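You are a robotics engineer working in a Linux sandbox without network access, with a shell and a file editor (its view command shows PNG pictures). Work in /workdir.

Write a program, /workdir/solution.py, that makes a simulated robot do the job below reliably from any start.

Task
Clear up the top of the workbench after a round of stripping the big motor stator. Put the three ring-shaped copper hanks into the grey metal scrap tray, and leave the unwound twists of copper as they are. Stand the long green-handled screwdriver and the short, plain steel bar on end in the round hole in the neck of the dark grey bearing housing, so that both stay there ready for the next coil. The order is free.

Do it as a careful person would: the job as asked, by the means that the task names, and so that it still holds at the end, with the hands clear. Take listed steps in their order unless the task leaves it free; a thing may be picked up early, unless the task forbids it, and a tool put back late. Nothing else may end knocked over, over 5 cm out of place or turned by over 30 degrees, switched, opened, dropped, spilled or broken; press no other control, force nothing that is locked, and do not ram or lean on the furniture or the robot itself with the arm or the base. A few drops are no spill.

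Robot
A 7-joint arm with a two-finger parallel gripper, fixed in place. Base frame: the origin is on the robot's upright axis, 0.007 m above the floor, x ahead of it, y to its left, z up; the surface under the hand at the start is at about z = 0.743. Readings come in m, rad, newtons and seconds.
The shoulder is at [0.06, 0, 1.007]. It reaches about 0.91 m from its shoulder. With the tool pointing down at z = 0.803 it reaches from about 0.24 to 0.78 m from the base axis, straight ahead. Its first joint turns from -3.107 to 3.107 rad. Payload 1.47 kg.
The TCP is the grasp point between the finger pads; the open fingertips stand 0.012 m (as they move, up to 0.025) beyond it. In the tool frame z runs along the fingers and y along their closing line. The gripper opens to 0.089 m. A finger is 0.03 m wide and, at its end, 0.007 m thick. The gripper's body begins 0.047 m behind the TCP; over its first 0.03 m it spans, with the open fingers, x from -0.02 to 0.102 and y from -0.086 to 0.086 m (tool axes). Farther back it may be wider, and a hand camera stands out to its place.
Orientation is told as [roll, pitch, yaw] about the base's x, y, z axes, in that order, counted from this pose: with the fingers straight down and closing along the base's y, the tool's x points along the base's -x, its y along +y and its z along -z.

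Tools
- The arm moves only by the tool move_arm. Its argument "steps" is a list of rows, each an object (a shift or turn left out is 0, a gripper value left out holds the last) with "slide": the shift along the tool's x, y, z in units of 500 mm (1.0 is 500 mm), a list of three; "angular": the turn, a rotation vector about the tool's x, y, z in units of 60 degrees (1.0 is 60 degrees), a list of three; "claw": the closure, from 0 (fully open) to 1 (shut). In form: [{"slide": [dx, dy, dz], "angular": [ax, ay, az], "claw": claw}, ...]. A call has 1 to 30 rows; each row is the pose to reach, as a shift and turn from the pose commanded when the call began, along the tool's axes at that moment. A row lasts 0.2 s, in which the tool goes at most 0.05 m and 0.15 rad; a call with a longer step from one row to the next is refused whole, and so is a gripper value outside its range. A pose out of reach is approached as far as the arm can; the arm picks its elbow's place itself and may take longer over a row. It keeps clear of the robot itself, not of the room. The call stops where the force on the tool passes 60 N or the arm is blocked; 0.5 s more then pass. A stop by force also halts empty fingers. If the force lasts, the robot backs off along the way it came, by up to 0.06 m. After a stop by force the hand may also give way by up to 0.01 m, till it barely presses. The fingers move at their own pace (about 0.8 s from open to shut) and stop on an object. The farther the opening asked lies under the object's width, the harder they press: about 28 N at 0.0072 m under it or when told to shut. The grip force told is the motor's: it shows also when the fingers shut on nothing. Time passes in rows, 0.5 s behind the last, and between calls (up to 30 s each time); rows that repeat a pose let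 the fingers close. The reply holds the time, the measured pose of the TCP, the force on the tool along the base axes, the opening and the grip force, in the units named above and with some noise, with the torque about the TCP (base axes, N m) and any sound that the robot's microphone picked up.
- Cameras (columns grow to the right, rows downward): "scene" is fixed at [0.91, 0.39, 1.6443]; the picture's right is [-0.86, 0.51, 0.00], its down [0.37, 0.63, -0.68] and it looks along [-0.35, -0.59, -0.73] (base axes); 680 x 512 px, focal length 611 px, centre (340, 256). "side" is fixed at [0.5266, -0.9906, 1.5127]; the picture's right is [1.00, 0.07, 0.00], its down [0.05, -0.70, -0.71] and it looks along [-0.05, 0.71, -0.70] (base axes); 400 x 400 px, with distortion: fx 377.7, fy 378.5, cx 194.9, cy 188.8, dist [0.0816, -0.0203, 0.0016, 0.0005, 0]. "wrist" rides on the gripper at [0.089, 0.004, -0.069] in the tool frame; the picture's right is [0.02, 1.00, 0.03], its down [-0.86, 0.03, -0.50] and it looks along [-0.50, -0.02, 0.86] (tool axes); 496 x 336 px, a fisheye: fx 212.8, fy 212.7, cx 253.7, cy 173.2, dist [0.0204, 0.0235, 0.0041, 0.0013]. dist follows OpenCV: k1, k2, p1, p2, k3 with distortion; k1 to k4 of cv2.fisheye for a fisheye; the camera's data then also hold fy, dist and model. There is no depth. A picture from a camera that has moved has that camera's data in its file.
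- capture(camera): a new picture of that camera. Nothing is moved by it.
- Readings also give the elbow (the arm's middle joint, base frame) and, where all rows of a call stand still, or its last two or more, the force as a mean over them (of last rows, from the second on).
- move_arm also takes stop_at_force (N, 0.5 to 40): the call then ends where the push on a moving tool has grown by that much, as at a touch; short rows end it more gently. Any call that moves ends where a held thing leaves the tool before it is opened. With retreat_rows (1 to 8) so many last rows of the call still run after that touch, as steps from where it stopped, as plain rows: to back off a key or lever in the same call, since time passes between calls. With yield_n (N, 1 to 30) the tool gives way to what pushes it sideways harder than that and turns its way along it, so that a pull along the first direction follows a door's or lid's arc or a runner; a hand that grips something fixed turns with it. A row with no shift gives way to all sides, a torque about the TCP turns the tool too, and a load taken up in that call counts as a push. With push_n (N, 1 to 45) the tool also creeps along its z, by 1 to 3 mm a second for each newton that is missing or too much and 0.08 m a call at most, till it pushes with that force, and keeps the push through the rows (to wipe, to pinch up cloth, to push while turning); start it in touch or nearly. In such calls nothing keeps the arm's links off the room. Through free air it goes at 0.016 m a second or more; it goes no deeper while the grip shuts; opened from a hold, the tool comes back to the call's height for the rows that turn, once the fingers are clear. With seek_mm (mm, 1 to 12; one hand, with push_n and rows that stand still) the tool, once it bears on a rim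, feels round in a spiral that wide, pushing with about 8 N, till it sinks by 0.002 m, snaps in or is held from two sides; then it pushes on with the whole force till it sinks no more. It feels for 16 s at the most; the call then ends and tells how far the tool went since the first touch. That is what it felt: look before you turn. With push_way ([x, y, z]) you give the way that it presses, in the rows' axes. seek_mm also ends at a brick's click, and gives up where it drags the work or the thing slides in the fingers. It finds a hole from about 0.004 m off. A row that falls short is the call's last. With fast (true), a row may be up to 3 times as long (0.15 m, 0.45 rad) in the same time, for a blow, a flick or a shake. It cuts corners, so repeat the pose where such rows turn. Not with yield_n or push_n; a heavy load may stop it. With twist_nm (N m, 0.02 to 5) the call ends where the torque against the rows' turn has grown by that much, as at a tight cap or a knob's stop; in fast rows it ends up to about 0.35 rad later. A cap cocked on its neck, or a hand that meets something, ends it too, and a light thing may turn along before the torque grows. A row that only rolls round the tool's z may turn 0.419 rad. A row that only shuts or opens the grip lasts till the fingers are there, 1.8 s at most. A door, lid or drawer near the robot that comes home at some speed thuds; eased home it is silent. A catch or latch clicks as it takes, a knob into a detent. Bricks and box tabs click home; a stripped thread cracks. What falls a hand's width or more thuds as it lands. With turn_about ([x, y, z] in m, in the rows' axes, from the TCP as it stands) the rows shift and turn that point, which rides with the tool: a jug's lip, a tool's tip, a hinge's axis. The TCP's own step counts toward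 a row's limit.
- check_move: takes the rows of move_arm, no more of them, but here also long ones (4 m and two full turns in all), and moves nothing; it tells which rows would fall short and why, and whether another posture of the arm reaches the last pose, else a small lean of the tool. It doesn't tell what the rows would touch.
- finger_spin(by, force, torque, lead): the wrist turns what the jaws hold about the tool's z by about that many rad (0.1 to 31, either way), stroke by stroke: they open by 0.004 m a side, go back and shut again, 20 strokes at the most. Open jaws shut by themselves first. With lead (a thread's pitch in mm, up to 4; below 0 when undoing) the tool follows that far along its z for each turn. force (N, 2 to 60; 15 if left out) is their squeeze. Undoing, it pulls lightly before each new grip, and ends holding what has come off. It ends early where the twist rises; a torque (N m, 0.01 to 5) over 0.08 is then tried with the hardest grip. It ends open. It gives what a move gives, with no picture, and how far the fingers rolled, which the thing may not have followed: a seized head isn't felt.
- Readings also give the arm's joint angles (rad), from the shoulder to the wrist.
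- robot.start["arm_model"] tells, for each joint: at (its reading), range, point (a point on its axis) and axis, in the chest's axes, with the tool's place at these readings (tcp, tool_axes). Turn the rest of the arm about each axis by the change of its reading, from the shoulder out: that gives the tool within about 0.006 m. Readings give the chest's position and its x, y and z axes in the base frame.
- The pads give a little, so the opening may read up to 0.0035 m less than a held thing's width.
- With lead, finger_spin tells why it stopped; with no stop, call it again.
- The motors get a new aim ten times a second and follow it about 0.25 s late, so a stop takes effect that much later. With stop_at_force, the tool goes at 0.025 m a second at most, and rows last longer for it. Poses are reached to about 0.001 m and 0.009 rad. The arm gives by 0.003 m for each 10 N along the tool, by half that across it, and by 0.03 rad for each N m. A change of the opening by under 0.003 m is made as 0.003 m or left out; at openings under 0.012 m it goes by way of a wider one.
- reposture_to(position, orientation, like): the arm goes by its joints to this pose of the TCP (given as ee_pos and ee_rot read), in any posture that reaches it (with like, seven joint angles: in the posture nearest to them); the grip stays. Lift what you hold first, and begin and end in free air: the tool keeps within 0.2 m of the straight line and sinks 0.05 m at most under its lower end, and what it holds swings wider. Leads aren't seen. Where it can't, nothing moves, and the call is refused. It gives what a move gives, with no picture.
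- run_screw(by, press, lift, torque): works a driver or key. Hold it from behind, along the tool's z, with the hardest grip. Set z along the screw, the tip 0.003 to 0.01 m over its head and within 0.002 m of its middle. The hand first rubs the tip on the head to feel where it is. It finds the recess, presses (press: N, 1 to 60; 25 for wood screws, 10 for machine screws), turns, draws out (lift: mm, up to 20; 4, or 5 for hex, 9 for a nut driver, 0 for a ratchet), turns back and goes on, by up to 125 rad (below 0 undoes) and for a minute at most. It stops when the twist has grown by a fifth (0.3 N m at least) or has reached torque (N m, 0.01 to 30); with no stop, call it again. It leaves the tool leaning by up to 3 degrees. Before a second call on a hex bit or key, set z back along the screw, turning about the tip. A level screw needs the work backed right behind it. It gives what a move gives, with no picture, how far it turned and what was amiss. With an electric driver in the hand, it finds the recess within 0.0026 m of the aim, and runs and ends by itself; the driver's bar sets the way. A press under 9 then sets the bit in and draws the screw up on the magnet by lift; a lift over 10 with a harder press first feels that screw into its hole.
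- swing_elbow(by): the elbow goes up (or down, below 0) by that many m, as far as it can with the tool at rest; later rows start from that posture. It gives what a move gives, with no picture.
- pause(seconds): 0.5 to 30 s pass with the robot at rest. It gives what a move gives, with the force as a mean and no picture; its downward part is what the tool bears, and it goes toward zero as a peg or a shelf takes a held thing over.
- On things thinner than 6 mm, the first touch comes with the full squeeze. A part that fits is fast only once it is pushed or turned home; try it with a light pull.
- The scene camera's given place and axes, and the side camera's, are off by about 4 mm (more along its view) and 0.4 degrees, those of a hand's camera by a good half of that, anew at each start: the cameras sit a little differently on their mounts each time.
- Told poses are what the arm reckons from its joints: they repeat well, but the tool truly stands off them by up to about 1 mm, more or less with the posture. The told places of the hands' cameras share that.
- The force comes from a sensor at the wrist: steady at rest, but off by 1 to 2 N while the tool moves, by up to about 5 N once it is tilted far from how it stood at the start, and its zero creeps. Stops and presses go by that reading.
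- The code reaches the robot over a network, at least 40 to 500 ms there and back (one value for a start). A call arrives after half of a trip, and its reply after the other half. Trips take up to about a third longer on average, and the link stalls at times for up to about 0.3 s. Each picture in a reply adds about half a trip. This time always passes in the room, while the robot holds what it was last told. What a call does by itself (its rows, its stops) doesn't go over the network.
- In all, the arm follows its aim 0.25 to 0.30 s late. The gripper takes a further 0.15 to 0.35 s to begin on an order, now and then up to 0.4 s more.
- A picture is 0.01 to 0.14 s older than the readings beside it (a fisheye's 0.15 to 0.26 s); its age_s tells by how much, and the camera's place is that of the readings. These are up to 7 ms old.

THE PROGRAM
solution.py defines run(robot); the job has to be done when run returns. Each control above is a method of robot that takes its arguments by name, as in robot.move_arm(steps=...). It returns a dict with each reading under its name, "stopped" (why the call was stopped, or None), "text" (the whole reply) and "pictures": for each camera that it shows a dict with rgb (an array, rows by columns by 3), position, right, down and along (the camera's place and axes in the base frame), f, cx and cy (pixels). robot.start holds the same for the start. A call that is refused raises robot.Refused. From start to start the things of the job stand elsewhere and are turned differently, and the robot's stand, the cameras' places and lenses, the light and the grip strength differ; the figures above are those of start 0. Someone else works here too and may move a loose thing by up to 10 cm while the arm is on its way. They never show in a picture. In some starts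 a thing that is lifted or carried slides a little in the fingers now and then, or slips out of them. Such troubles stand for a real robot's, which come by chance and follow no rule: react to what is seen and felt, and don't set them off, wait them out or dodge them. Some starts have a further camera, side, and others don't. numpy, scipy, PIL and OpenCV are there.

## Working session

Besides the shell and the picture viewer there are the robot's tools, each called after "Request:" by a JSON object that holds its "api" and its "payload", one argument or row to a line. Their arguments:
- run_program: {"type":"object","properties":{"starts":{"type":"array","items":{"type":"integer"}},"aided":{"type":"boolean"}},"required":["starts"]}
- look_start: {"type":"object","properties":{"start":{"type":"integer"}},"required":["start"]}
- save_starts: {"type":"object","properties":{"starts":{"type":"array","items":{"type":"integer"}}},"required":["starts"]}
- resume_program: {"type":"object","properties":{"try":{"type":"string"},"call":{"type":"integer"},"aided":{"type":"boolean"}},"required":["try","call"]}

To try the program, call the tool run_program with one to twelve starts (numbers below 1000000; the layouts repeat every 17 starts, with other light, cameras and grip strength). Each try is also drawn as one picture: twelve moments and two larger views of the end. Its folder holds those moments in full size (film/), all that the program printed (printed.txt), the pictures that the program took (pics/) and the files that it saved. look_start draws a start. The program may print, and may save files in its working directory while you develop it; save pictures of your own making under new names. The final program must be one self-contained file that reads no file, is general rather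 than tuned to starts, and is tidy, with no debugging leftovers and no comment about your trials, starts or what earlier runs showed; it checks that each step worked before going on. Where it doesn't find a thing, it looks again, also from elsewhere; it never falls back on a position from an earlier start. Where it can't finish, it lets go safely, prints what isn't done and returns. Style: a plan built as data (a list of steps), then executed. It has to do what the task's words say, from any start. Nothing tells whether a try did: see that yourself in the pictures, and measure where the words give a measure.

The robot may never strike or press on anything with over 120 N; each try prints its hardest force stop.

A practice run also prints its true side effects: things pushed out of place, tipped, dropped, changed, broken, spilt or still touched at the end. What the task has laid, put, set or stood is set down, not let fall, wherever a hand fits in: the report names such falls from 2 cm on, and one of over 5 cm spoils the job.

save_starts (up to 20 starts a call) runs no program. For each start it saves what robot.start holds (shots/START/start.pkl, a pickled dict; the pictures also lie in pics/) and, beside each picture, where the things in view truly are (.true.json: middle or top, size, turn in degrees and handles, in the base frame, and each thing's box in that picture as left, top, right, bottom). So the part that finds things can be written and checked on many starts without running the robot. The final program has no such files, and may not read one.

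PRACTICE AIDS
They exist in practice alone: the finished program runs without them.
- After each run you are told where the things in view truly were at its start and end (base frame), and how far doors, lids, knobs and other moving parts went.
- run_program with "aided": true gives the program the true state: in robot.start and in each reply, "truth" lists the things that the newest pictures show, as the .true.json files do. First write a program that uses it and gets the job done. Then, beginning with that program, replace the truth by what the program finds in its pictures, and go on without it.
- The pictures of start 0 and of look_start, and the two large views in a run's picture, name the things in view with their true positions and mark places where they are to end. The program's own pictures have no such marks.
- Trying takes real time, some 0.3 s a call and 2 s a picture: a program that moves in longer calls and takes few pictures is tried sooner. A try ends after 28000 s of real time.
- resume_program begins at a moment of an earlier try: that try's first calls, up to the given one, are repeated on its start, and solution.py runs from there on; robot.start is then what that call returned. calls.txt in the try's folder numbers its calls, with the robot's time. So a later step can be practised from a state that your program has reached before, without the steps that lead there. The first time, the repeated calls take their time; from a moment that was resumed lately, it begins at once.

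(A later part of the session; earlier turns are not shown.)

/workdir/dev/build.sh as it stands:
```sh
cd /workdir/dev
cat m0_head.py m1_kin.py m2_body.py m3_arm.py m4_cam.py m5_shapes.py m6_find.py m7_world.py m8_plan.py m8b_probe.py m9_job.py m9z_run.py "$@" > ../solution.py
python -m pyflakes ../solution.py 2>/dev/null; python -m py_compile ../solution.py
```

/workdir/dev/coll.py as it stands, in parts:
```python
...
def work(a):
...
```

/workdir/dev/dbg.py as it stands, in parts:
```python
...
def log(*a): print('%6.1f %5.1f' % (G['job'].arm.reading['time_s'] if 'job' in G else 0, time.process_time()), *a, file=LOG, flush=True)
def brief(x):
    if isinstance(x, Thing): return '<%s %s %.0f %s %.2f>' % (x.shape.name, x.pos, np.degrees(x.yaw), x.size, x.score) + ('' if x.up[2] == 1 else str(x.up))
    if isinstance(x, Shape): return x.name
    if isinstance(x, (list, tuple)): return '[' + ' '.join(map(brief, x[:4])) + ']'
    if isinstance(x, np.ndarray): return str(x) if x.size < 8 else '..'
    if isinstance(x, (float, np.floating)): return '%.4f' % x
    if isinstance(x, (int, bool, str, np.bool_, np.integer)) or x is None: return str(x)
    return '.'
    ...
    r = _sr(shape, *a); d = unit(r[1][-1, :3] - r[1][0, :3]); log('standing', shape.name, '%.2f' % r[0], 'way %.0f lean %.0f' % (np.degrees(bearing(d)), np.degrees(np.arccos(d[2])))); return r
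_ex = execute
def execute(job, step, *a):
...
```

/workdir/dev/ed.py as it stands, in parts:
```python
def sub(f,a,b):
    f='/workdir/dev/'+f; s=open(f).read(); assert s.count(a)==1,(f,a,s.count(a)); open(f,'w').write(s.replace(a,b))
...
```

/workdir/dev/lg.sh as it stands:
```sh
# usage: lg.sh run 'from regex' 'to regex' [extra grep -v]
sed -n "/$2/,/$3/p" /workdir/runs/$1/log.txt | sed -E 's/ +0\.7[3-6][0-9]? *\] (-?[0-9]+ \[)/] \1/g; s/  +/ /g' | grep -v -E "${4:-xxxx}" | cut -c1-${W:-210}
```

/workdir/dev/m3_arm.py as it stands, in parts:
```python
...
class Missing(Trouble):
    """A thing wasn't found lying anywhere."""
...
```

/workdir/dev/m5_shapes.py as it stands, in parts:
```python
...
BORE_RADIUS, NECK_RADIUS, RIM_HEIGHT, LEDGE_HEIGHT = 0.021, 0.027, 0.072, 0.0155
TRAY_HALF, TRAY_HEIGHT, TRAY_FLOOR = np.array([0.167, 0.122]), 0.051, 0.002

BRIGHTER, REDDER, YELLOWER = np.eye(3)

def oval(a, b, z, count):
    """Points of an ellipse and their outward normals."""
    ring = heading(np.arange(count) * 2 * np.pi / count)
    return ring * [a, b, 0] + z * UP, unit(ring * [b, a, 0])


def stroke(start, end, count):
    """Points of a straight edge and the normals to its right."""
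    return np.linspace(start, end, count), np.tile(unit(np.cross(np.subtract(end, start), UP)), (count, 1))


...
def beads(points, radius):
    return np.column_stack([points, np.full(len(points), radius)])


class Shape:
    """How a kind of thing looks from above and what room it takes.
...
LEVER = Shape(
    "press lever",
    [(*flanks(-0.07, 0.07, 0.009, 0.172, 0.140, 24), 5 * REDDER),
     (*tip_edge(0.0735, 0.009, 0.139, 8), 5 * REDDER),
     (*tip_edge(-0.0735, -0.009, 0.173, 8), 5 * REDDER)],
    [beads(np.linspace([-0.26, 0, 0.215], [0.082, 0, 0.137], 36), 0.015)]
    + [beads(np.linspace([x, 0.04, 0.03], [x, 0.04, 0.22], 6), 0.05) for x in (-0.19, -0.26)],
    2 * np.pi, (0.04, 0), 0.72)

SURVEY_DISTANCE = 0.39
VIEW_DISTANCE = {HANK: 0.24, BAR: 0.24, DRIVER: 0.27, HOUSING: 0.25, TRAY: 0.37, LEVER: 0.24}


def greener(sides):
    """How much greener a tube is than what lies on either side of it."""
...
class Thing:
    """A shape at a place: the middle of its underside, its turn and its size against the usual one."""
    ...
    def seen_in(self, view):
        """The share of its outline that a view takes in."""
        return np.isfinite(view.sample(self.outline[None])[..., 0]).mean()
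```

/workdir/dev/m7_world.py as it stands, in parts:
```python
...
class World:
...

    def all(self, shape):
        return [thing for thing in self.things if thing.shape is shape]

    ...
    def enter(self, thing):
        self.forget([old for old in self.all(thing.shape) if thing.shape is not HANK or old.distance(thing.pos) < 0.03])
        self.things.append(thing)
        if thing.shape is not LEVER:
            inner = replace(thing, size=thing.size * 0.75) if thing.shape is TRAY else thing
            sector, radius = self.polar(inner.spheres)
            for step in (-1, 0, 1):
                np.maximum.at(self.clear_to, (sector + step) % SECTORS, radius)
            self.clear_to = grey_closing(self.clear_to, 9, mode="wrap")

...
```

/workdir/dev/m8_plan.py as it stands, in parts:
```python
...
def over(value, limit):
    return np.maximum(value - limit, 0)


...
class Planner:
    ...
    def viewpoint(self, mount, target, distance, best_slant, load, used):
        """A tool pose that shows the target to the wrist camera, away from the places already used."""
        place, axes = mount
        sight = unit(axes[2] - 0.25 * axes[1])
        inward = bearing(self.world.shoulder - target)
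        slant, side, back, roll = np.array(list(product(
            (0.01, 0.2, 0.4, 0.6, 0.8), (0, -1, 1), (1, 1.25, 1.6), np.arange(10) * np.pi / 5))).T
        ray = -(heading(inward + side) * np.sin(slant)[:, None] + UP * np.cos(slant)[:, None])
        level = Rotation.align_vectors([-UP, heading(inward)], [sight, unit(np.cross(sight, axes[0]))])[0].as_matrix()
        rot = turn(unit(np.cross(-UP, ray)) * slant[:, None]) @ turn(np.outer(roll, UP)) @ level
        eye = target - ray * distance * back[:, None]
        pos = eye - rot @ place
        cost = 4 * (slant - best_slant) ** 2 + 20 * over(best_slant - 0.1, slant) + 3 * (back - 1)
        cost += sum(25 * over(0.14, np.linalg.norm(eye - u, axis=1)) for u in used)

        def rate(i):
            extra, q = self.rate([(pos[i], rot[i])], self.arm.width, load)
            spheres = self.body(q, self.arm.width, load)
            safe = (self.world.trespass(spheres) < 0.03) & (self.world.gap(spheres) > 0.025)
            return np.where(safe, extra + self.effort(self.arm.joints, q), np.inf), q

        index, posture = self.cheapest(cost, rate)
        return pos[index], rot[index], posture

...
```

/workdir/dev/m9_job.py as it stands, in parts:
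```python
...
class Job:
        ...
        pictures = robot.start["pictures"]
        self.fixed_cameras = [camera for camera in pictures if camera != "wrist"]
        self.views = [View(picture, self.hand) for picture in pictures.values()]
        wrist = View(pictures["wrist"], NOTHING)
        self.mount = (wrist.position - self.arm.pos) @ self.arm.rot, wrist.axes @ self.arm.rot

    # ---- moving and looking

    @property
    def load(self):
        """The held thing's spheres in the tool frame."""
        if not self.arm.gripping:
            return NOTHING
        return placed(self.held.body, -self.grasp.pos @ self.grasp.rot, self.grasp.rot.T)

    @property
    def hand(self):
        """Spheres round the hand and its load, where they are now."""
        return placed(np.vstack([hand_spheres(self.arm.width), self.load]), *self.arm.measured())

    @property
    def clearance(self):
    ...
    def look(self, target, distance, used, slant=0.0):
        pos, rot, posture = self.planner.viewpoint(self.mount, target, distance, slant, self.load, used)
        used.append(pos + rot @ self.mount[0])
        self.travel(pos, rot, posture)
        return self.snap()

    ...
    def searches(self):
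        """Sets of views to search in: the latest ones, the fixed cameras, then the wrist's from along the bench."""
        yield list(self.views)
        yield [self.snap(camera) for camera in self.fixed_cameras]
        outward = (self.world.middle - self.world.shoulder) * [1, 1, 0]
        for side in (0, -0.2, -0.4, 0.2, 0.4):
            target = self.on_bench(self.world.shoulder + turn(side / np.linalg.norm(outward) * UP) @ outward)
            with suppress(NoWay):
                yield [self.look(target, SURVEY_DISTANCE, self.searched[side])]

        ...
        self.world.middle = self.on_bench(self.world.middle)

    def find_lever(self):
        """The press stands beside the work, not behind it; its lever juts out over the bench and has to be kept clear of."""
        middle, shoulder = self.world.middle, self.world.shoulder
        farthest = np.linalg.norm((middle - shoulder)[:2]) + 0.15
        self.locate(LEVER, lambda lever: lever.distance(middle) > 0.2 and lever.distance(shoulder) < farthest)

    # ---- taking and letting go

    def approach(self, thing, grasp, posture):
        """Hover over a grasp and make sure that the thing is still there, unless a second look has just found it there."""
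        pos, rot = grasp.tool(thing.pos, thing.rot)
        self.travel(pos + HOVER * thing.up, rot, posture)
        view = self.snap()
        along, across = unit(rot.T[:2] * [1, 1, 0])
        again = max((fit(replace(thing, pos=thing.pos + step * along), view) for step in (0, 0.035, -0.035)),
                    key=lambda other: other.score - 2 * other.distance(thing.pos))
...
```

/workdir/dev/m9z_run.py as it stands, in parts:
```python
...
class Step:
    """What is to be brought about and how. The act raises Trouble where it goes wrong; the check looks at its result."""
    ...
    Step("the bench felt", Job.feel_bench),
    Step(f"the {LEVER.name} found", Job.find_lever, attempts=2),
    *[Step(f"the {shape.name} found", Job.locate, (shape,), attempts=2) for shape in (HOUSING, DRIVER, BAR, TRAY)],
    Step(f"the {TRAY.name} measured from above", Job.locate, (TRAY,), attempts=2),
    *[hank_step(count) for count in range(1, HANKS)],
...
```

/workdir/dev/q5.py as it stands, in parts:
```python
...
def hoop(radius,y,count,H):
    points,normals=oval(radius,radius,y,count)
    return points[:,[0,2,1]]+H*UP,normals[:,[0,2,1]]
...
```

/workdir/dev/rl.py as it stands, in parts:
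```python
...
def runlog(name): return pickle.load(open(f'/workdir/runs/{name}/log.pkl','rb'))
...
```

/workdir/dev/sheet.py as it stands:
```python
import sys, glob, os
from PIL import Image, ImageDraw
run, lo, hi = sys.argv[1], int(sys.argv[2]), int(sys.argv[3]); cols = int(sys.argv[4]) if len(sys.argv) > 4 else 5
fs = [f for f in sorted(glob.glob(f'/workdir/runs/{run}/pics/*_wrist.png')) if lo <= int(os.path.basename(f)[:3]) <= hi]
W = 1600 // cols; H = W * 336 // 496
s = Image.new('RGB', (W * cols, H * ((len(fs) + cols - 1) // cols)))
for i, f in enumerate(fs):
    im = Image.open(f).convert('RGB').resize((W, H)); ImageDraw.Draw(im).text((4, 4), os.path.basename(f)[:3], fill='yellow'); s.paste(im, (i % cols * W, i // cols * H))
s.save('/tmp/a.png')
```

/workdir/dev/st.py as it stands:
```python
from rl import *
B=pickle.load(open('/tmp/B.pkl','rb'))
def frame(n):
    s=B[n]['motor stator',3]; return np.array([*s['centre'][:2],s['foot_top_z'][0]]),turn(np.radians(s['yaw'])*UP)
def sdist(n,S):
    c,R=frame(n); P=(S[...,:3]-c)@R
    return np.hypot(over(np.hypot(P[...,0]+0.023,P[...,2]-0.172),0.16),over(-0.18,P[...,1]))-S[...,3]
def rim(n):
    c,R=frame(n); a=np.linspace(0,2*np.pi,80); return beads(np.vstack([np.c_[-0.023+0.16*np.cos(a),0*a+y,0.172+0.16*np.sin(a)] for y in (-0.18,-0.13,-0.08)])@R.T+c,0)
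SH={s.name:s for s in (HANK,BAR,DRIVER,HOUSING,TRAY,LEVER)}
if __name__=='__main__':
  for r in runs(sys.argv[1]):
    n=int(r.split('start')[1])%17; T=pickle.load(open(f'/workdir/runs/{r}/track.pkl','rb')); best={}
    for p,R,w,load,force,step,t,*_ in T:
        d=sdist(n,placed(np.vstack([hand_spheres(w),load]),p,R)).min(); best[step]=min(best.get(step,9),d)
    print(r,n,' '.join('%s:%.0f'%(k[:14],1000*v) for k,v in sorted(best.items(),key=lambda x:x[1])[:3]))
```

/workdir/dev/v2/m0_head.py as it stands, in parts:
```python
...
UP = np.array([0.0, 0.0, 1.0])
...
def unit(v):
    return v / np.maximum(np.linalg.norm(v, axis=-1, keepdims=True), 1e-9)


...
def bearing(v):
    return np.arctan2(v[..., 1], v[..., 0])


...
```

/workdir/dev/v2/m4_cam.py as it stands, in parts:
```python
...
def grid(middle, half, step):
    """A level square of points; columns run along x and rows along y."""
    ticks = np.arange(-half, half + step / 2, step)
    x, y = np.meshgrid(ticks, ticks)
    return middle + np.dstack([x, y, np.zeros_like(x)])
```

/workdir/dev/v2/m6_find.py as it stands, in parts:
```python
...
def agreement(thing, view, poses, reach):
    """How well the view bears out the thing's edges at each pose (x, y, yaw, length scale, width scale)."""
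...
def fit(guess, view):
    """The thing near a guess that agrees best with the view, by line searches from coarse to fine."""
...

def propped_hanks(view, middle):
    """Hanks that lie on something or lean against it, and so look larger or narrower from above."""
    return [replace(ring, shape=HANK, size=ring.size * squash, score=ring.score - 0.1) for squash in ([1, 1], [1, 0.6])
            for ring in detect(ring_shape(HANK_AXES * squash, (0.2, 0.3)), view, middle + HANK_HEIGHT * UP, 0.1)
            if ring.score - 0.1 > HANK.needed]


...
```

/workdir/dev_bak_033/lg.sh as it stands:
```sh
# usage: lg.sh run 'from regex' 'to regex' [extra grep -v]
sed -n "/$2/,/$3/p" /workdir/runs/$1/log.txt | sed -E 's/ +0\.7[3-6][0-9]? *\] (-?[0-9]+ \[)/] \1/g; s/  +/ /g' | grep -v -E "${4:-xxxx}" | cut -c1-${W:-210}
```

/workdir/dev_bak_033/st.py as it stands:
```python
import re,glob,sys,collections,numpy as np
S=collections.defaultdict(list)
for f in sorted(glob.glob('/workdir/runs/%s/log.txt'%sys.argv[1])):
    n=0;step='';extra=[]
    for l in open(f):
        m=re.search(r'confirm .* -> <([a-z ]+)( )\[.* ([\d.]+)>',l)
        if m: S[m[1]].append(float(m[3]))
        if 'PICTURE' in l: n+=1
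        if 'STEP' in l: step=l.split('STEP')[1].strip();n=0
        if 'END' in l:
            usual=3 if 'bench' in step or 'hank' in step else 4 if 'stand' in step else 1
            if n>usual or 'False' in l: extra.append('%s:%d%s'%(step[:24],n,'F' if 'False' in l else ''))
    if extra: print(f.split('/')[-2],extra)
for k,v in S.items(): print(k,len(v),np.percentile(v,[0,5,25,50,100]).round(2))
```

```bash
cd /workdir/dev; cat > e1.py <<'EOF'
from ed import *
sub('m5_shapes.py','''0.051, 0.002
''','''0.051, 0.002
MOUTH_RADIUS, MOUTH_HEIGHT = 0.134, 0.174
''')
sub('m5_shapes.py','''def stroke(start''','''def hoop(radius, y, count):
    """Points of an upright circle round the stator's axis and their outward normals."""
    points, normals = oval(radius, radius, y, count)
    return points[:, [0, 2, 1]] + MOUTH_HEIGHT * UP, normals[:, [0, 2, 1]]


def stroke(start''')
sub('m5_shapes.py','''    2 * np.pi, (0.04, 0), 0.72)
''','''    2 * np.pi, (0.04, 0), 0.72)
STATOR = Shape(
    "motor stator",
    [(*hoop(MOUTH_RADIUS, -0.001, 48), -3 * BRIGHTER)],
    [beads(hoop(0.147, 0.008, 70)[0], 0.015)] + [beads(hoop(0.125, y, 24)[0], 0.05) for y in (0.06, 0.11, 0.16, 0.21)],
    2 * np.pi, (0, 0), 0.5, 0.012)
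''')
sub('m6_find.py','''def propped_hanks(''','''def stator_in(view, middle, outward):
    """The stator near a place, facing roughly inward, whose dark mouth best explains a view."""
    ways = bearing(outward) - np.pi / 2 + np.linspace(-1, 1, 15)
    poses = np.array([(x, y, way, 1, 1) for x, y, _ in grid(middle, 0.25, 0.015).reshape(-1, 3) for way in ways])
    x, y, yaw = poses[agreement(Thing(STATOR, middle, 0), view, poses, 0.015).argmax(), :3]
    return fit(Thing(STATOR, np.array([x, y, middle[2]]), yaw), view)


def propped_hanks(''')
sub('m7_world.py','if thing.shape is not LEVER:','if thing.shape not in (LEVER, STATOR):')
sub('m7_world.py','''    def all(self, shape):''','''    @property
    def outward(self):
        """The level way from the shoulder to the middle of the work."""
        return (self.middle - self.shoulder) * [1, 1, 0]

    def all(self, shape):''')
sub('m9_job.py','''        outward = (self.world.middle - self.world.shoulder) * [1, 1, 0]
''','''        outward = self.world.outward
''')
sub('m9_job.py','farthest = np.linalg.norm((middle - shoulder)[:2]) + 0.15','farthest = np.linalg.norm(self.world.outward) + 0.15')
sub('m9_job.py','''    # ---- taking and letting go
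''','''    def find_stator(self):
        """The stator lies close behind the work and faces it; its rim has to be kept clear of."""
        behind = self.world.middle + 0.25 * unit(self.world.outward)
        view = self.look(behind + MOUTH_HEIGHT * UP, 0.5, self.searched[STATOR], 0.8)
        stator = stator_in(view, behind, self.world.outward)
        if stator.score < STATOR.needed:
            raise Missing(f"the {STATOR.name} wasn't found")
        self.world.enter(stator)

    # ---- taking and letting go
''')
sub('m9z_run.py','''Job.find_lever, attempts=2),
''','''Job.find_lever, attempts=2),
    Step(f"the {STATOR.name} found", Job.find_stator, attempts=2),
''')
sub('m8_plan.py','''        cost += sum(25 * over(0.14''','''        cost += 0.5 * np.abs(side) * slant + sum(25 * over(0.14''')
sub('dbg.py','''_ex = execute''','''_si = stator_in
def stator_in(view, *a):
    r = _si(view, *a); log('STATOR', brief(r), 'cam', (view.position - r.pos) @ r.rot, '%.2f' % r.seen_in(view)); return r
_ex = execute''')
EOF
python e1.py; sh build.sh dbg.py; sed -i 's/TRAY,LEVER)/TRAY,LEVER,STATOR)/' st.py hp.py
```

```text
(no output)
```

Request:
{"api": "run_program", "payload": {
  "starts": [1033,1027,1035,1036,1037,1038,1041],
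  "aided": true
}}

```text
start 1033: the program ran to its end; ended at 465 s after 184 calls; force stops 0; side effects: none; picture: runs/065_start1033/film.png
truly, at the start (base frame, m): tied copper hank middle [0.577, -0.277, 0.752], turned -62.0 degrees; copper scrap tray top [0.8, -0.132, 0.744], turned -140.0 degrees; tied copper hank middle [0.465, -0.346, 0.752], turned -147.0 degrees; tied copper hank middle [0.487, -0.464, 0.752], turned -137.0 degrees; flat screwdriver middle [0.414, -0.569, 0.753], turned 14.0 degrees; bearing housing bore top [0.341, -0.46, 0.757], turned -132.0 degrees; steel bar middle [0.588, -0.43, 0.747], turned -62.0 degrees; bearing housing middle [0.341, -0.46, 0.777], turned -132.0 degrees
truly, at the end (base frame, m): tied copper hank middle [0.704, -0.143, 0.755], turned 10.0 degrees; copper scrap tray top [0.8, -0.132, 0.744], turned -140.0 degrees; tied copper hank middle [0.808, -0.076, 0.755], turned -49.0 degrees; tied copper hank middle [0.771, -0.226, 0.755], turned -174.0 degrees; flat screwdriver middle [0.296, -0.477, 0.893], turned 23.0 degrees; steel bar middle [0.354, -0.467, 0.847], turned 2.0 degrees; bearing housing middle [0.34, -0.46, 0.777], turned -132.0 degrees; half drawn copper coil middle [0.642, -0.58, 0.777]; pulled copper coil middle [0.697, -0.393, 0.75]; press lever middle [0.137, -0.617, 0.92], turned to -0.0 degrees (shut 0.0, open 100.0); 21 mm shim ring middle [0.373, -0.676, 0.743], turned -161.0 degrees; rubber sealing ring middle [0.28, -0.655, 0.743], turned -140.0 degrees; burnt copper coil middle [0.867, -0.533, 1.001]; bolt and nut middle [0.203, -0.63, 0.758], turned 43.0 degrees; burnt copper coil middle [0.881, -0.482, 0.964]; burnt copper coil middle [0.845, -0.607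, 0.987]
truly, parts that move: press lever turns from 0 (shut) to 100 (open) degrees: -0 at the start, -0 to -0 on the way, -0 at the end; press ram slides from 0 (shut) to 38 (open) mm: -0 at the start, -0 to -0 on the way, -0 at the end
All done.
t=465 pics=35 cpu=24 top=0.7413

start 1027: the program ran to its end; ended at 432 s after 191 calls; force stops 0; side effects: none; picture: runs/065_start1027/film.png
truly, at the start (base frame, m): tied copper hank middle [0.24, 0.411, 0.763], turned 174.0 degrees; copper scrap tray top [0.276, 0.658, 0.755], turned -84.0 degrees; tied copper hank middle [0.259, 0.269, 0.763], turned -82.0 degrees; tied copper hank middle [0.391, 0.228, 0.763], turned -93.0 degrees; flat screwdriver middle [0.421, 0.093, 0.765], turned 70.0 degrees; bearing housing bore top [0.285, 0.094, 0.768], turned -103.0 degrees; steel bar middle [0.404, 0.315, 0.758], turned -6.0 degrees; half drawn copper coil middle [0.558, 0.275, 0.789]; bearing housing middle [0.285, 0.094, 0.789], turned -103.0 degrees; pulled copper coil middle [0.434, 0.426, 0.762]; burnt copper coil middle [0.694, 0.428, 0.999]; burnt copper coil middle [0.716, 0.384, 0.95]; burnt copper coil middle [0.646, 0.488, 1.012]; 21 mm shim ring middle [0.506, -0.002, 0.754], turned -123.0 degrees; motor stator middle [0.673, 0.454, 0.962], turned -55.0 degrees; burnt copper coil middle [0.611, 0.528, 0.976]
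truly, at the end (base frame, m): tied copper hank middle [0.333, 0.629, 0.766], turned 127.0 degrees; copper scrap tray top [0.276, 0.658, 0.755], turned -84.0 degrees; tied copper hank middle [0.249, 0.725, 0.766], turned 36.0 degrees; tied copper hank middle [0.241, 0.559, 0.766], turned -172.0 degrees; flat screwdriver middle [0.305, 0.05, 0.904], turned 116.0 degrees; steel bar middle [0.269, 0.095, 0.859], turned 104.0 degrees; half drawn copper coil middle [0.558, 0.275, 0.789]; pulled copper coil middle [0.434, 0.426, 0.762]; bearing housing middle [0.285, 0.094, 0.789], turned -103.0 degrees; burnt copper coil middle [0.646, 0.488, 1.012]; burnt copper coil middle [0.611, 0.528, 0.976]; burnt copper coil middle [0.694, 0.428, 0.999]; motor stator middle [0.673, 0.454, 0.962], turned -55.0 degrees; burnt copper coil middle [0.716, 0.384, 0.95]; burnt copper coil middle [0.597, 0.556, 0.914]; burnt copper coil middle [0.597, 0.547, 0.876]
truly, parts that move: press lever turns from 0 (shut) to 100 (open) degrees: -0 at the start, -0 to -0 on the way, -0 at the end; press ram slides from 0 (shut) to 38 (open) mm: -0 at the start, -0 to -0 on the way, -0 at the end
All done.
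t=432 pics=36 cpu=22 top=0.7536

start 1035: the program ran to its end; ended at 516 s after 273 calls; force stops 0; side effects: winding bar on the floor; picture: runs/065_start1035/film.png
truly, at the start (base frame, m): tied copper hank middle [0.67, 0.275, 0.752], turned 13.0 degrees; copper scrap tray top [0.71, 0.529, 0.744], turned -94.0 degrees; tied copper hank middle [0.643, 0.125, 0.752], turned -82.0 degrees; tied copper hank middle [0.768, 0.087, 0.752], turned -97.0 degrees; flat screwdriver middle [0.789, -0.055, 0.753], turned 59.0 degrees; steel bar middle [0.81, 0.166, 0.747], turned -16.0 degrees; bearing housing middle [0.655, -0.044, 0.778], turned -77.0 degrees; press lever middle [0.63, -0.287, 0.921], turned to -0.0 degrees (shut 0.0, open 100.0)
truly, at the end (base frame, m): tied copper hank middle [0.742, 0.414, 0.755], turned -144.0 degrees; copper scrap tray top [0.71, 0.529, 0.744], turned -94.0 degrees; tied copper hank middle [0.645, 0.424, 0.755], turned 52.0 degrees; tied copper hank middle [0.663, 0.534, 0.755], turned -152.0 degrees; flat screwdriver middle [0.643, -0.09, 0.893], turned 78.0 degrees; steel bar middle [0.177, 0.149, -0.003], turned 142.0 degrees; bearing housing middle [0.655, -0.044, 0.778], turned -77.0 degrees; half drawn copper coil middle [0.955, 0.1, 0.777]; pulled copper coil middle [0.86, 0.271, 0.75]; press lever middle [0.63, -0.287, 0.921], turned to -0.0 degrees (shut 0.0, open 100.0); 21 mm shim ring middle [0.839, -0.174, 0.743], turned -134.0 degrees; rubber sealing ring middle [0.757, -0.211, 0.744], turned -94.0 degrees; burnt copper coil middle [1.079, 0.295, 1.001]; bolt and nut middle [0.686, -0.249, 0.761], turned 57.0 degrees; burnt copper coil middle [1.052, 0.34, 0.964]
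truly, parts that move: press lever turns from 0 (shut) to 100 (open) degrees: -0 at the start, -0 to -0 on the way, -0 at the end; press ram slides from 0 (shut) to 38 (open) mm: -0 at the start, -0 to -0 on the way, -0 at the end
the steel bar standing in the housing: it has left the fingers
the steel bar standing in the housing: it has left the fingers
the steel bar standing in the housing: not seen
All done.
t=516 pics=62 cpu=30 top=0.7486

start 1036: the program ran to its end; ended at 483 s after 227 calls; force stops 0; side effects: o ring was pushed out of place; picture: runs/065_start1036/film.png
truly, at the start (base frame, m): tied copper hank middle [0.588, -0.149, 0.761], turned -41.0 degrees; copper scrap tray top [0.771, 0.012, 0.753], turned -131.0 degrees; tied copper hank middle [0.469, -0.252, 0.761], turned -125.0 degrees; tied copper hank middle [0.521, -0.356, 0.761], turned -130.0 degrees; flat screwdriver middle [0.461, -0.481, 0.762], turned 25.0 degrees; bearing housing bore top [0.358, -0.398, 0.766], turned -118.0 degrees; steel bar middle [0.606, -0.315, 0.756], turned -53.0 degrees; bearing housing middle [0.358, -0.398, 0.787], turned -118.0 degrees; press lever middle [0.189, -0.569, 0.93], turned to -0.0 degrees (shut 0.0, open 100.0); 21 mm shim ring middle [0.408, -0.561, 0.752], turned -104.0 degrees; half drawn copper coil middle [0.682, -0.455, 0.786]; rubber sealing ring middle [0.336, -0.584, 0.753], turned -131.0 degrees; bolt and nut middle [0.256, -0.572, 0.759], turned -158.0 degrees; pulled copper coil middle [0.709, -0.262, 0.759]; bolt and nut middle [0.279, -0.603, 0.759], turned -153.0 degrees; bolt and nut middle [0.298, -0.635, 0.777], turned 2.0 degrees
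truly, at the end (base frame, m): tied copper hank middle [0.67, -0.008, 0.764], turned 48.0 degrees; copper scrap tray top [0.771, 0.012, 0.753], turned -131.0 degrees; tied copper hank middle [0.778, 0.085, 0.764], turned -43.0 degrees; tied copper hank middle [0.778, -0.046, 0.764], turned -71.0 degrees; flat screwdriver middle [0.331, -0.438, 0.902], turned 55.0 degrees; bearing housing bore top [0.358, -0.398, 0.766], turned -118.0 degrees; steel bar middle [0.349, -0.386, 0.857], turned -151.0 degrees; pulled copper coil middle [0.709, -0.262, 0.759]; bearing housing middle [0.358, -0.398, 0.787], turned -118.0 degrees; burnt copper coil middle [0.904, -0.322, 0.974]; half drawn copper coil middle [0.682, -0.455, 0.786]; burnt copper coil middle [0.898, -0.375, 1.01]; burnt copper coil middle [0.915, -0.293, 0.911]; copper scrap tray middle [0.771, 0.012, 0.779], turned -131.0 degrees; burnt copper coil middle [0.909, -0.299, 0.874]; motor stator middle [0.891, -0.418, 0.959], turned -102.0 degrees
truly, parts that move: press lever turns from 0 (shut) to 100 (open) degrees: -0 at the start, -0 to -0 on the way, -0 at the end; press ram slides from 0 (shut) to 38 (open) mm: -0 at the start, -0 to -0 on the way, -0 at the end
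2 of 3 hanks in the tray: it has left the fingers
3 of 3 hanks in the tray: it has left the fingers
the screwdriver standing in the housing: it has left the fingers
All done.
t=483 pics=40 cpu=28 top=0.7508

start 1037: the program ran to its end; ended at 406 s after 179 calls; force stops 0; side effects: none; picture: runs/065_start1037/film.png
truly, at the start (base frame, m): tied copper hank middle [0.621, -0.184, 0.755], turned -58.0 degrees; copper scrap tray top [0.831, -0.033, 0.746], turned -132.0 degrees; tied copper hank middle [0.513, -0.286, 0.755], turned -143.0 degrees; tied copper hank middle [0.572, -0.39, 0.755], turned -118.0 degrees; flat screwdriver middle [0.509, -0.519, 0.755], turned 22.0 degrees; steel bar middle [0.662, -0.358, 0.748], turned -54.0 degrees; bearing housing middle [0.417, -0.431, 0.779], turned -132.0 degrees; press lever middle [0.242, -0.605, 0.922], turned to -0.0 degrees (shut 0.0, open 100.0)
truly, at the end (base frame, m): tied copper hank middle [0.839, 0.027, 0.758], turned -17.0 degrees; copper scrap tray top [0.831, -0.033, 0.746], turned -132.0 degrees; tied copper hank middle [0.742, -0.059, 0.758], turned 45.0 degrees; tied copper hank middle [0.824, -0.122, 0.758], turned -128.0 degrees; flat screwdriver middle [0.382, -0.465, 0.894], turned 43.0 degrees; steel bar middle [0.429, -0.44, 0.849], turned 64.0 degrees; bearing housing middle [0.417, -0.431, 0.779], turned -132.0 degrees; half drawn copper coil middle [0.736, -0.499, 0.779]; pulled copper coil middle [0.765, -0.306, 0.752]; press lever middle [0.242, -0.605, 0.922], turned to -0.0 degrees (shut 0.0, open 100.0); 21 mm shim ring middle [0.491, -0.615, 0.745], turned -161.0 degrees; rubber sealing ring middle [0.388, -0.623, 0.745], turned -132.0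 degrees
truly, parts that move: press lever turns from 0 (shut) to 100 (open) degrees: -0 at the start, -0 to -0 on the way, -0 at the end; press ram slides from 0 (shut) to 38 (open) mm: -0 at the start, -0 to -0 on the way, -0 at the end
All done.
t=406 pics=33 cpu=24 top=0.7431

start 1038: the program ran to its end; ended at 474 s after 192 calls; force stops 0; side effects: none; picture: runs/065_start1038/film.png
truly, at the start (base frame, m): tied copper hank middle [0.584, 0.31, 0.753], turned 12.0 degrees; copper scrap tray top [0.64, 0.548, 0.746], turned -90.0 degrees; tied copper hank middle [0.547, 0.183, 0.753], turned -97.0 degrees; tied copper hank middle [0.689, 0.083, 0.753], turned -87.0 degrees; flat screwdriver middle [0.723, -0.029, 0.755], turned 63.0 degrees; steel bar middle [0.729, 0.193, 0.749], turned -12.0 degrees; press lever middle [0.58, -0.271, 0.922], turned to -0.0 degrees (shut 0.0, open 100.0); bearing housing middle [0.595, -0.029, 0.779], turned -88.0 degrees
truly, at the end (base frame, m): tied copper hank middle [0.594, 0.59, 0.757], turned 34.0 degrees; copper scrap tray top [0.64, 0.548, 0.746], turned -90.0 degrees; tied copper hank middle [0.591, 0.462, 0.757], turned -119.0 degrees; tied copper hank middle [0.69, 0.457, 0.757], turned 53.0 degrees; flat screwdriver middle [0.593, -0.078, 0.894], turned 86.0 degrees; steel bar middle [0.61, -0.027, 0.849], turned -89.0 degrees; bearing housing middle [0.595, -0.029, 0.779], turned -88.0 degrees; pulled copper coil middle [0.772, 0.301, 0.752]; half drawn copper coil middle [0.879, 0.137, 0.779]; press lever middle [0.58, -0.271, 0.922], turned to -0.0 degrees (shut 0.0, open 100.0); 21 mm shim ring middle [0.763, -0.125, 0.745], turned -59.0 degrees; burnt copper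 coil middle [0.989, 0.339, 1.002]; burnt copper coil middle [0.959, 0.383, 0.966]; rubber sealing ring middle [0.701, -0.187, 0.745], turned -90.0 degrees
truly, parts that move: press lever turns from 0 (shut) to 100 (open) degrees: -0 at the start, -0 to -0 on the way, -0 at the end; press ram slides from 0 (shut) to 38 (open) mm: -0 at the start, -0 to -0 on the way, -0 at the end
2 of 3 hanks in the tray: the hank isn't where it was
All done.
t=474 pics=35 cpu=24 top=0.7432

start 1041: the program ran to its end; ended at 534 s after 229 calls; force stops 0; side effects: none; picture: runs/065_start1041/film.png
truly, at the start (base frame, m): tied copper hank middle [0.275, 0.626, 0.752], turned 33.0 degrees; copper scrap tray top [0.125, 0.826, 0.744], turned -50.0 degrees; tied copper hank middle [0.305, 0.488, 0.752], turned 115.0 degrees; tied copper hank middle [0.446, 0.515, 0.752], turned -47.0 degrees; flat screwdriver middle [0.561, 0.439, 0.753], turned 103.0 degrees; steel bar middle [0.423, 0.613, 0.747], turned 28.0 degrees
truly, at the end (base frame, m): tied copper hank middle [0.144, 0.73, 0.756], turned 9.0 degrees; copper scrap tray top [0.125, 0.826, 0.744], turned -50.0 degrees; tied copper hank middle [0.079, 0.811, 0.756], turned -140.0 degrees; tied copper hank middle [0.215, 0.809, 0.756], turned -45.0 degrees; flat screwdriver middle [0.497, 0.317, 0.893], turned 135.0 degrees; bearing housing bore top [0.462, 0.35, 0.757], turned -40.0 degrees; steel bar middle [0.47, 0.364, 0.848], turned 148.0 degrees; bearing housing middle [0.462, 0.35, 0.778], turned -40.0 degrees; half drawn copper coil middle [0.573, 0.666, 0.777]; pulled copper coil middle [0.386, 0.722, 0.75]; press lever middle [0.608, 0.161, 0.921], turned to -0.0 degrees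 (shut 0.0, open 100.0); burnt copper coil middle [0.527, 0.892, 1.001]; burnt copper coil middle [0.476, 0.905, 0.965]; rubber sealing ring middle [0.646, 0.304, 0.744], turned -50.0 degrees; burnt copper coil middle [0.6, 0.869, 0.988]; motor stator middle [0.569, 0.878, 0.95], turned -21.0 degrees
truly, parts that move: press lever turns from 0 (shut) to 100 (open) degrees: -0 at the start, -0 to -0 on the way, -0 at the end; press ram slides from 0 (shut) to 38 (open) mm: -0 at the start, -0 to -0 on the way, -0 at the end
1 of 3 hanks in the tray: it has left the fingers
3 of 3 hanks in the tray: it has left the fingers
the steel bar standing in the housing: it has left the fingers
All done.
t=534 pics=42 cpu=27 top=0.7425
```

```bash
cd /workdir/dev; grep -h STATOR ../runs/065*/log.txt | cut -c1-150; python st.py '065*'; sh lg.sh 065_start1035 'STEP the bench' 'END' 'sightings' | head -20; sh lg.sh 065_start1035 'STEP the steel bar st' 'STEP the hand' 'sightings|travel|raise_el' | head -90
```

```text
  44.3   6.5 STATOR <motor stator [0.506 0.37  0.754] -56 [1. 1.] 0.67> cam [-0.363 -0.252  0.522] 1.00
  55.1   6.4 STATOR <motor stator [ 0.713 -0.491  0.741] -104 [1. 1.] 0.61> cam [-0.118 -0.326  0.523] 1.00
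  49.2   6.6 STATOR <motor stator [0.927 0.21  0.749] -57 [1. 1.] 0.61> cam [-0.115 -0.324  0.522] 1.00
  51.5   6.9 STATOR <motor stator [ 0.733 -0.356  0.751] -94 [1. 1.] 0.67> cam [-0.134 -0.314  0.522] 1.00
  49.6   6.6 STATOR <motor stator [ 0.789 -0.402  0.743] -92 [1. 1.] 0.65> cam [-0.159 -0.323  0.522] 1.00
  54.1   6.2 STATOR <motor stator [0.85  0.246 0.743] -53 [1. 1.] 0.69> cam [-0.137 -0.333  0.523] 1.00
  54.7   6.8 STATOR <motor stator [0.481 0.736 0.742] -13 [1. 1.] 0.64> cam [-0.121 -0.327  0.522] 1.00
065_start1027 7 2 of 3 hanks i:25 3 of 3 hanks i:28 the steel bar :49
065_start1033 13 3 of 3 hanks i:13 2 of 3 hanks i:48 the steel bar :49
065_start1035 15 the steel bar :57 3 of 3 hanks i:71 2 of 3 hanks i:96
065_start1036 16 the steel bar :29 2 of 3 hanks i:30 the screwdrive:47
065_start1037 0 3 of 3 hanks i:36 the steel bar :51 1 of 3 hanks i:63
065_start1038 1 3 of 3 hanks i:10 the steel bar :44 2 of 3 hanks i:63
065_start1041 4 2 of 3 hanks i:29 the steel bar :46 3 of 3 hanks i:50
 7.8 2.4 ==== STEP the bench felt
 10.5 2.4 open_to 0.014 0.0143 [0.8, 0.0, -0.1] 
 12.8 2.5 travel [0.681 0.062 0.91 ] z [-0.135 0.243 -0.961] q [ 0.008 0.705 0.001 1.198 0.25 1.383 -2.125] dq 0.33
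 13.9 2.5 PICTURE 1 wrist
 13.9 3.0 confirm [<hank [0.648 0.121] 97 [0.94 0.94] 0.89> . [[0.645 0.121 1.001]]] -> <hank [0.648 0.123] 98 [0.94 0.94] 0.89>
 16.4 3.1 travel [0.648 0.123 0.836] z [ 0. 0. -1.] q [ 0.207 0.574 -0. 1.635 -0. 0.933 -2.034] dq 0.35
 17.5 3.1 PICTURE 2 wrist
 30.1 3.2 travel [0.64 0.055 0.909] z [ 0.033 0.282 -0.959] q [-0.004 0.402 0.002 1.707 0.335 1.025 -1.621] dq 0.45
 31.2 3.2 PICTURE 3 wrist
 31.2 3.8 confirm [<hank [0.648 0.123] 98 [0.94 0.94] 0.89> . [[0.645 0.123 1.001]]] -> <hank [0.648 0.121] 97 [0.94 0.94] 0.89>
 31.2 3.8 ==== END True
 319.9 19.6 ==== STEP the steel bar standing in the housing
 323.2 19.6 PICTURE 25 wrist
 323.2 19.7 confirm [<bearing housing [ 0.655 -0.048] 0 [1. 1.] 0.89> . [[ 0.652 -0.048 1.046]]] -> <bearing housing [ 0.65 -0.045] 0 [1. 1.] 0.84>
 327.2 19.8 PICTURE 26 wrist
 327.2 19.9 confirm [<steel bar [0.809 0.162] 164 [0.981 1. ] 0.95> . [[0.806 0.161 0.994]]] -> <steel bar [0.806 0.164] 164 [0.983 1. ] 0.96>
 329.6 20.4 open_to 0.034 0.0336 [-0.2, 0.0, 0.2] 
 332.5 20.4 PICTURE 27 wrist
 338.6 20.5 lower [0.0600 0.0060 3 [0. 0. 1.]] -> -0.0063
 341.1 20.5 open_to 0 0.0109 [-0.6, 0.1, 1.2] 
 343.4 20.5 take [<steel bar [0.806 0.164] 164 [0.983 1. ] 0.96> .] -> None
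 343.4 20.7 !! None stopped in row 6: the held thing left the tool; the commanded pose is now the measured one
 346.8 20.7 open_to 0.034 0.0339 [-0.4, -0.2, 0.3] 
 351.9 20.8 PICTURE 28 wrist
 351.9 20.9 confirm [<bearing housing [ 0.65 -0.045] 0 [1. 1.] 0.84> . [[ 0.648 -0.045 1.046]]] -> <bearing housing [ 0.65 -0.045] 0 [1. 1.] 0.84>
 355.6 21.0 PICTURE 29 wrist
 355.6 21.1 confirm [<steel bar [0.767 0.13] 171 [0.984 1. ] 0.90> . [[0.765 0.13 0.994]]] -> <steel bar [0.771 0.132] 171 [0.981 1. ] 0.94>
 357.3 21.6 open_to 0.034 0.0339 [-0.4, -0.2, -0.1] 
 360.2 21.6 PICTURE 30 wrist
 366.4 21.6 lower [0.0600 0.0060 3 [0. 0. 1.]] -> -0.0062
 368.6 21.6 open_to 0 0.0109 [-0.3, 0.5, 0.8] 
 370.8 21.6 take [<steel bar [0.771 0.132] 171 [0.981 1. ] 0.94> .] -> None
 378.4 21.7 !! None stopped in row 12: the held thing left the tool; the commanded pose is now the measured one
 381.1 21.7 sound [0.0520] RAISED Trouble('it has left the fingers')
 384.2 21.7 open_to 0.034 0.0339 [-2.0, -0.6, -0.3] 
 391.3 21.9 PICTURE 31 wrist
 391.3 22.0 confirm [<bearing housing [ 0.65 -0.045] 0 [1. 1.] 0.84> . [[ 0.648 -0.045 1.046]]] -> <bearing housing [ 0.654 -0.049] 0 [1. 1.] 0.84>
 395.8 22.0 PICTURE 32 wrist
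 395.8 22.1 confirm [<steel bar [ 0.643 -0.046] -65 [0.981 1. ] 0.00> . [[ 0.642 -0.048 0.994]]] -> None
 400.3 22.8 PICTURE 33 wrist
 400.3 22.9 confirm [<steel bar [0.773 0.131] 171 [0.975 1. ] 0.96> . [[ 0.642 -0.048 0.994] [0.77 0.13 0.994]]] -> None
 401.6 22.9 PICTURE 34 scene
 402.8 22.9 PICTURE 35 side
 402.8 23.4 confirm [<steel bar [1.097 0.391] 26 [0.971 1. ] 0.71> . [[ 0.642 -0.048 0.994] [0.77 0.13 0.994]]] RAISED NoWay('no free pose is in reach')
 402.8 23.5 confirm [<steel bar [1.199 0.44] 25 [0.972 1. ] 0.69> . [[ 0.642 -0.048 0.994] [0.77 0.13 0.994]]] RAISED NoWay('no free pose is in reach')
 406.8 23.5 PICTURE 36 wrist
 410.4 23.8 PICTURE 37 wrist
 413.9 24.0 PICTURE 38 wrist
 418.8 24.4 PICTURE 39 wrist
 418.8 24.5 confirm [<steel bar [ 0.726 -0.222] 66 [0.971 1. ] 0.67> . [[ 0.642 -0.048 0.994] [0.77 0.13 0.994] [ 0.69 -0.077 1.108]]] -> None
 423.8 24.6 PICTURE 40 wrist
 427.2 24.8 PICTURE 41 wrist
 432.5 25.0 PICTURE 42 wrist
 432.5 25.1 standing steel bar 0.46 way -28 lean 157
 436.2 25.1 PICTURE 43 wrist
 436.2 25.2 standing steel bar 0.48 way 11 lean 168
 440.9 25.2 PICTURE 44 wrist
 440.9 25.3 standing steel bar 0.90 way 84 lean 157
 440.9 25.3 ==== END True
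 440.9 25.3 ==== STEP 3 of 3 hanks in the tray
 445.8 25.3 PICTURE 45 wrist
 445.8 25.6 confirm [<scrap tray [0.706 0.526] 86 [1.084 1.053] 0.77> . [[0.649 0.48 1.162]]] -> <scrap tray [0.706 0.526] 86 [1.083 1.053] 0.80>
 445.8 25.7 ==== END True
 445.8 25.7 ==== STEP the screwdriver standing in the housing
 451.0 25.8 PICTURE 46 wrist
 451.0 25.8 standing screwdriver 1.00 way 72 lean 160
 451.0 25.8 ==== END True
 451.0 25.8 ==== STEP the steel bar standing in the housing
 454.9 25.9 PICTURE 47 wrist
 454.9 25.9 standing steel bar 0.48 way 0 lean 152
 459.0 26.0 PICTURE 48 wrist
 459.0 26.0 standing steel bar 0.54 way -85 lean 173
 462.6 26.1 PICTURE 49 wrist
 462.6 26.1 standing steel bar 0.50 way -78 lean 170
 466.7 26.2 PICTURE 50 wrist
 466.7 26.3 confirm [<bearing housing [ 0.654 -0.049] 0 [1. 1.] 0.84> . [[ 0.652 -0.049 1.046]]] -> <bearing housing [ 0.653 -0.04] 0 [1. 1.] 0.85>
 469.6 26.4 PICTURE 51 wrist
 469.6 26.5 confirm [<steel bar [ 0.643 -0.046] -65 [0.981 1. ] 0.00> . [[ 0.641 -0.046 0.994]]] -> None
 471.6 27.2 PICTURE 52 scene
 472.9 27.2 PICTURE 53 side
 472.9 27.7 confirm [<steel bar [1.13 0.407] 26 [1.02 1. ] 0.71> . [[ 0.641 -0.046 0.994]]] RAISED NoWay('no free pose is in reach')
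 477.3 27.8 PICTURE 54 wrist
 477.3 27.9 confirm [<steel bar [ 0.786 -0.31] 4 [0.97 1. ] 0.65> . [[ 0.641 -0.046 0.994] [ 0.75 -0.096 1.071]]] -> None
 481.6 28.0 PICTURE 55 wrist
 485.3 28.3 PICTURE 56 wrist
 489.0 28.6 PICTURE 57 wrist
 494.4 28.9 PICTURE 58 wrist
 503.3 29.1 PICTURE 59 wrist
 508.8 29.4 PICTURE 60 wrist
 508.8 29.4 standing steel bar 0.37 way 2 lean 174
 512.7 29.5 PICTURE 61 wrist
 512.7 29.5 standing steel bar 0.62 way 59 lean 176
 512.7 29.5 ==== END True
 512.7 29.5 ==== STEP the hand clear
```

```bash
cd /workdir/dev; sh lg.sh 065_start1036 'STEP the screwdriver st' 'END' 'sightings|sound|sidle' | head -30
```

```text
 279.9 21.9 ==== STEP the screwdriver standing in the housing
 284.5 21.9 travel [ 0.291 -0.376 0.963] z [ 0.242 -0.052 -0.969] q [-1.1 -0.198 0.001 2.316 0.251 0.88 -0.951] dq 0.37
 285.6 21.9 PICTURE 26 wrist
 285.6 22.0 confirm [<bearing housing [ 0.359 -0.396] 0 [1. 1.] 0.83> . [[ 0.357 -0.394 1.049]]] -> <bearing housing [ 0.357 -0.397] 0 [1. 1.] 0.85>
 287.9 22.0 travel [ 0.394 -0.462 0.948] z [ 0.235 -0.041 -0.971] q [-1.003 0.235 0.001 1.855 0.225 0.899 -0.885] dq 0.32
 289.0 22.0 PICTURE 27 wrist
 289.0 22.4 confirm [<screwdriver [ 0.461 -0.48] 25 [0.971 1. ] 0.93> . [[ 0.462 -0.477 1.033]]] -> <screwdriver [ 0.458 -0.482] 25 [1.011 1. ] 0.94>
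 291.6 22.9 open_to 0.034 0.0336 [-0.3, 0.0, 0.6] 
 294.1 22.9 travel [ 0.465 -0.479 0.836] z [ 0. 0. -1.] q [-0.869 0.665 -0. 1.485 0. 0.992 -1.301] dq 0.20
 295.2 22.9 PICTURE 28 wrist
 301.4 22.9 lower [0.0600 0.0060 3 [0. 0. 1.]] -> -0.0012
 303.9 22.9 open_to 0 0.008 [-0.1, 0.4, 0.7] 
 306.2 22.9 take [<screwdriver [ 0.458 -0.482] 25 [1.011 1. ] 0.94> .] -> None
 306.2 23.4 !! None stopped in row 5: the held thing left the tool; the commanded pose is now the measured one
 309.8 23.4 open_to 0.034 0.034 [0.1, -0.2, 0.3] 
 314.3 23.6 travel [ 0.29 -0.377 0.963] z [ 0.241 -0.053 -0.969] q [-1.103 -0.197 0.001 2.315 0.251 0.88 -0.951] dq 0.33
 315.4 23.6 PICTURE 29 wrist
 315.4 23.6 confirm [<bearing housing [ 0.357 -0.397] 0 [1. 1.] 0.85> . [[ 0.356 -0.395 1.049]]] -> <bearing housing [ 0.358 -0.397] 0 [1. 1.] 0.84>
 317.9 23.7 travel [ 0.39 -0.445 0.947] z [ 0.17 -0.183 -0.968] q [-0.94 0.131 0. 2.021 0.043 0.74 -0.039] dq 0.23
 319.0 23.7 PICTURE 30 wrist
 319.0 24.0 confirm [<screwdriver [ 0.434 -0.501] 36 [1.011 1. ] 0.00> . [[ 0.432 -0.499 1.033]]] -> <screwdriver [ 0.459 -0.483] 26 [1.012 1. ] 0.96>
 321.1 24.6 open_to 0.034 0.034 [0.0, 0.0, 0.3] 
 324.5 24.6 travel [ 0.465 -0.48 0.836] z [ 0. 0. -1.] q [-0.869 0.668 -0. 1.479 0. 0.995 -1.321] dq 0.00
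 325.6 24.6 PICTURE 31 wrist
 331.8 24.6 lower [0.0600 0.0060 3 [0. 0. 1.]] -> -0.0009
 334.3 24.6 open_to 0 0.008 [-0.3, -0.3, 0.3] 
 336.5 24.6 take [<screwdriver [ 0.459 -0.483] 26 [1.012 1. ] 0.96> .] -> None
 343.0 25.1 travel [ 0.372 -0.383 1.003] z [-0.707 -0.707 -0. ] q [-0.359 0.484 -0.005 1.86 -1.266 1.866 -0.752] dq 0.30
 387.5 25.2 pivot [[ 0.358 -0.397 0.755] [ 0.156 -0.156 0. ] 1.8000] -> False
 389.0 25.2 open_to 0.02 0.0204 [0.4, -0.2, 0.1] 
```

```bash
cd /workdir/dev; cat > tl.py <<'EOF'
from rl import *
L=runlog(sys.argv[1]); last={}
for i,e in enumerate(L):
    for t in e['truth'] or []:
        if any(k in t['name'] for k in sys.argv[2:]):
            s=(t.get('centre'),t.get('size'),t.get('yaw'),t.get('tilt'))
            if last.get(t['name'])!=s: print(i,e['step'],t['name'],*s)
            last[t['name']]=s
    if len(sys.argv)>2 and any(sys.argv[2] in t['name'] for t in e['truth'] or []): print(i,end=' ')
EOF
python tl.py 065_start1036 sealing screwdriver; echo; python tl.py 065_start1035 'steel bar'; python sheet.py 065_start1036 160 200 4; ls ../runs/065_start1036/pics | grep wrist.png | tr '\n' ' '
```

```text
0 the work found flat screwdriver [0.461, -0.481, 0.762] [0.324, 0.03, 0.03] 25.0 2
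6 the press lever found rubber sealing ring [0.336, -0.584, 0.753] [0.059, 0.059, 0.004] -131.0 0
6 8 9 13 14 16 17 18 19 26 27 28 29 the screwdriver standing in the housing flat screwdriver [0.462, -0.483, 0.763] [0.324, 0.03, 0.03] 26.0 26
32 the screwdriver standing in the housing flat screwdriver [0.331, -0.438, 0.902] [0.324, 0.03, 0.03] 55.0 69

0 the work found steel bar [0.81, 0.166, 0.747] [0.18, 0.011, 0.01] -16.0 0
0 1 2 3 4 5 6 7 8 9 10 11 12 13 14 15 16 17 18 19 20 21 22 23 24 25 26 27 28 the steel bar standing in the housing steel bar [0.775, 0.135, 0.747] [0.18, 0.011, 0.01] -9.0 0
28 29 30 31 the steel bar standing in the housing steel bar [0.177, 0.149, -0.003] [0.18, 0.011, 0.01] 142.0 108
31 32 33 34 35 36 37 38 39 40 41 42 43 44 45 46 47 48 49 50 51 52 53 54 55 56 57 58 59 60 61 000_wrist.png 005_wrist.png 010_wrist.png 014_wrist.png 022_wrist.png 030_wrist.png 035_wrist.png 039_wrist.png 043_wrist.png 047_wrist.png 051_wrist.png 055_wrist.png 058_wrist.png 064_wrist.png 081_wrist.png 084_wrist.png 089_wrist.png 101_wrist.png 105_wrist.png 121_wrist.png 124_wrist.png 129_wrist.png 140_wrist.png 144_wrist.png 159_wrist.png 163_wrist.png 166_wrist.png 170_wrist.png 182_wrist.png 186_wrist.png 190_wrist.png 224_wrist.png 227_wrist.png 230_wrist.png 234_wrist.png 254_wrist.png 258_wrist.png 261_wrist.png 264_wrist.png 
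```

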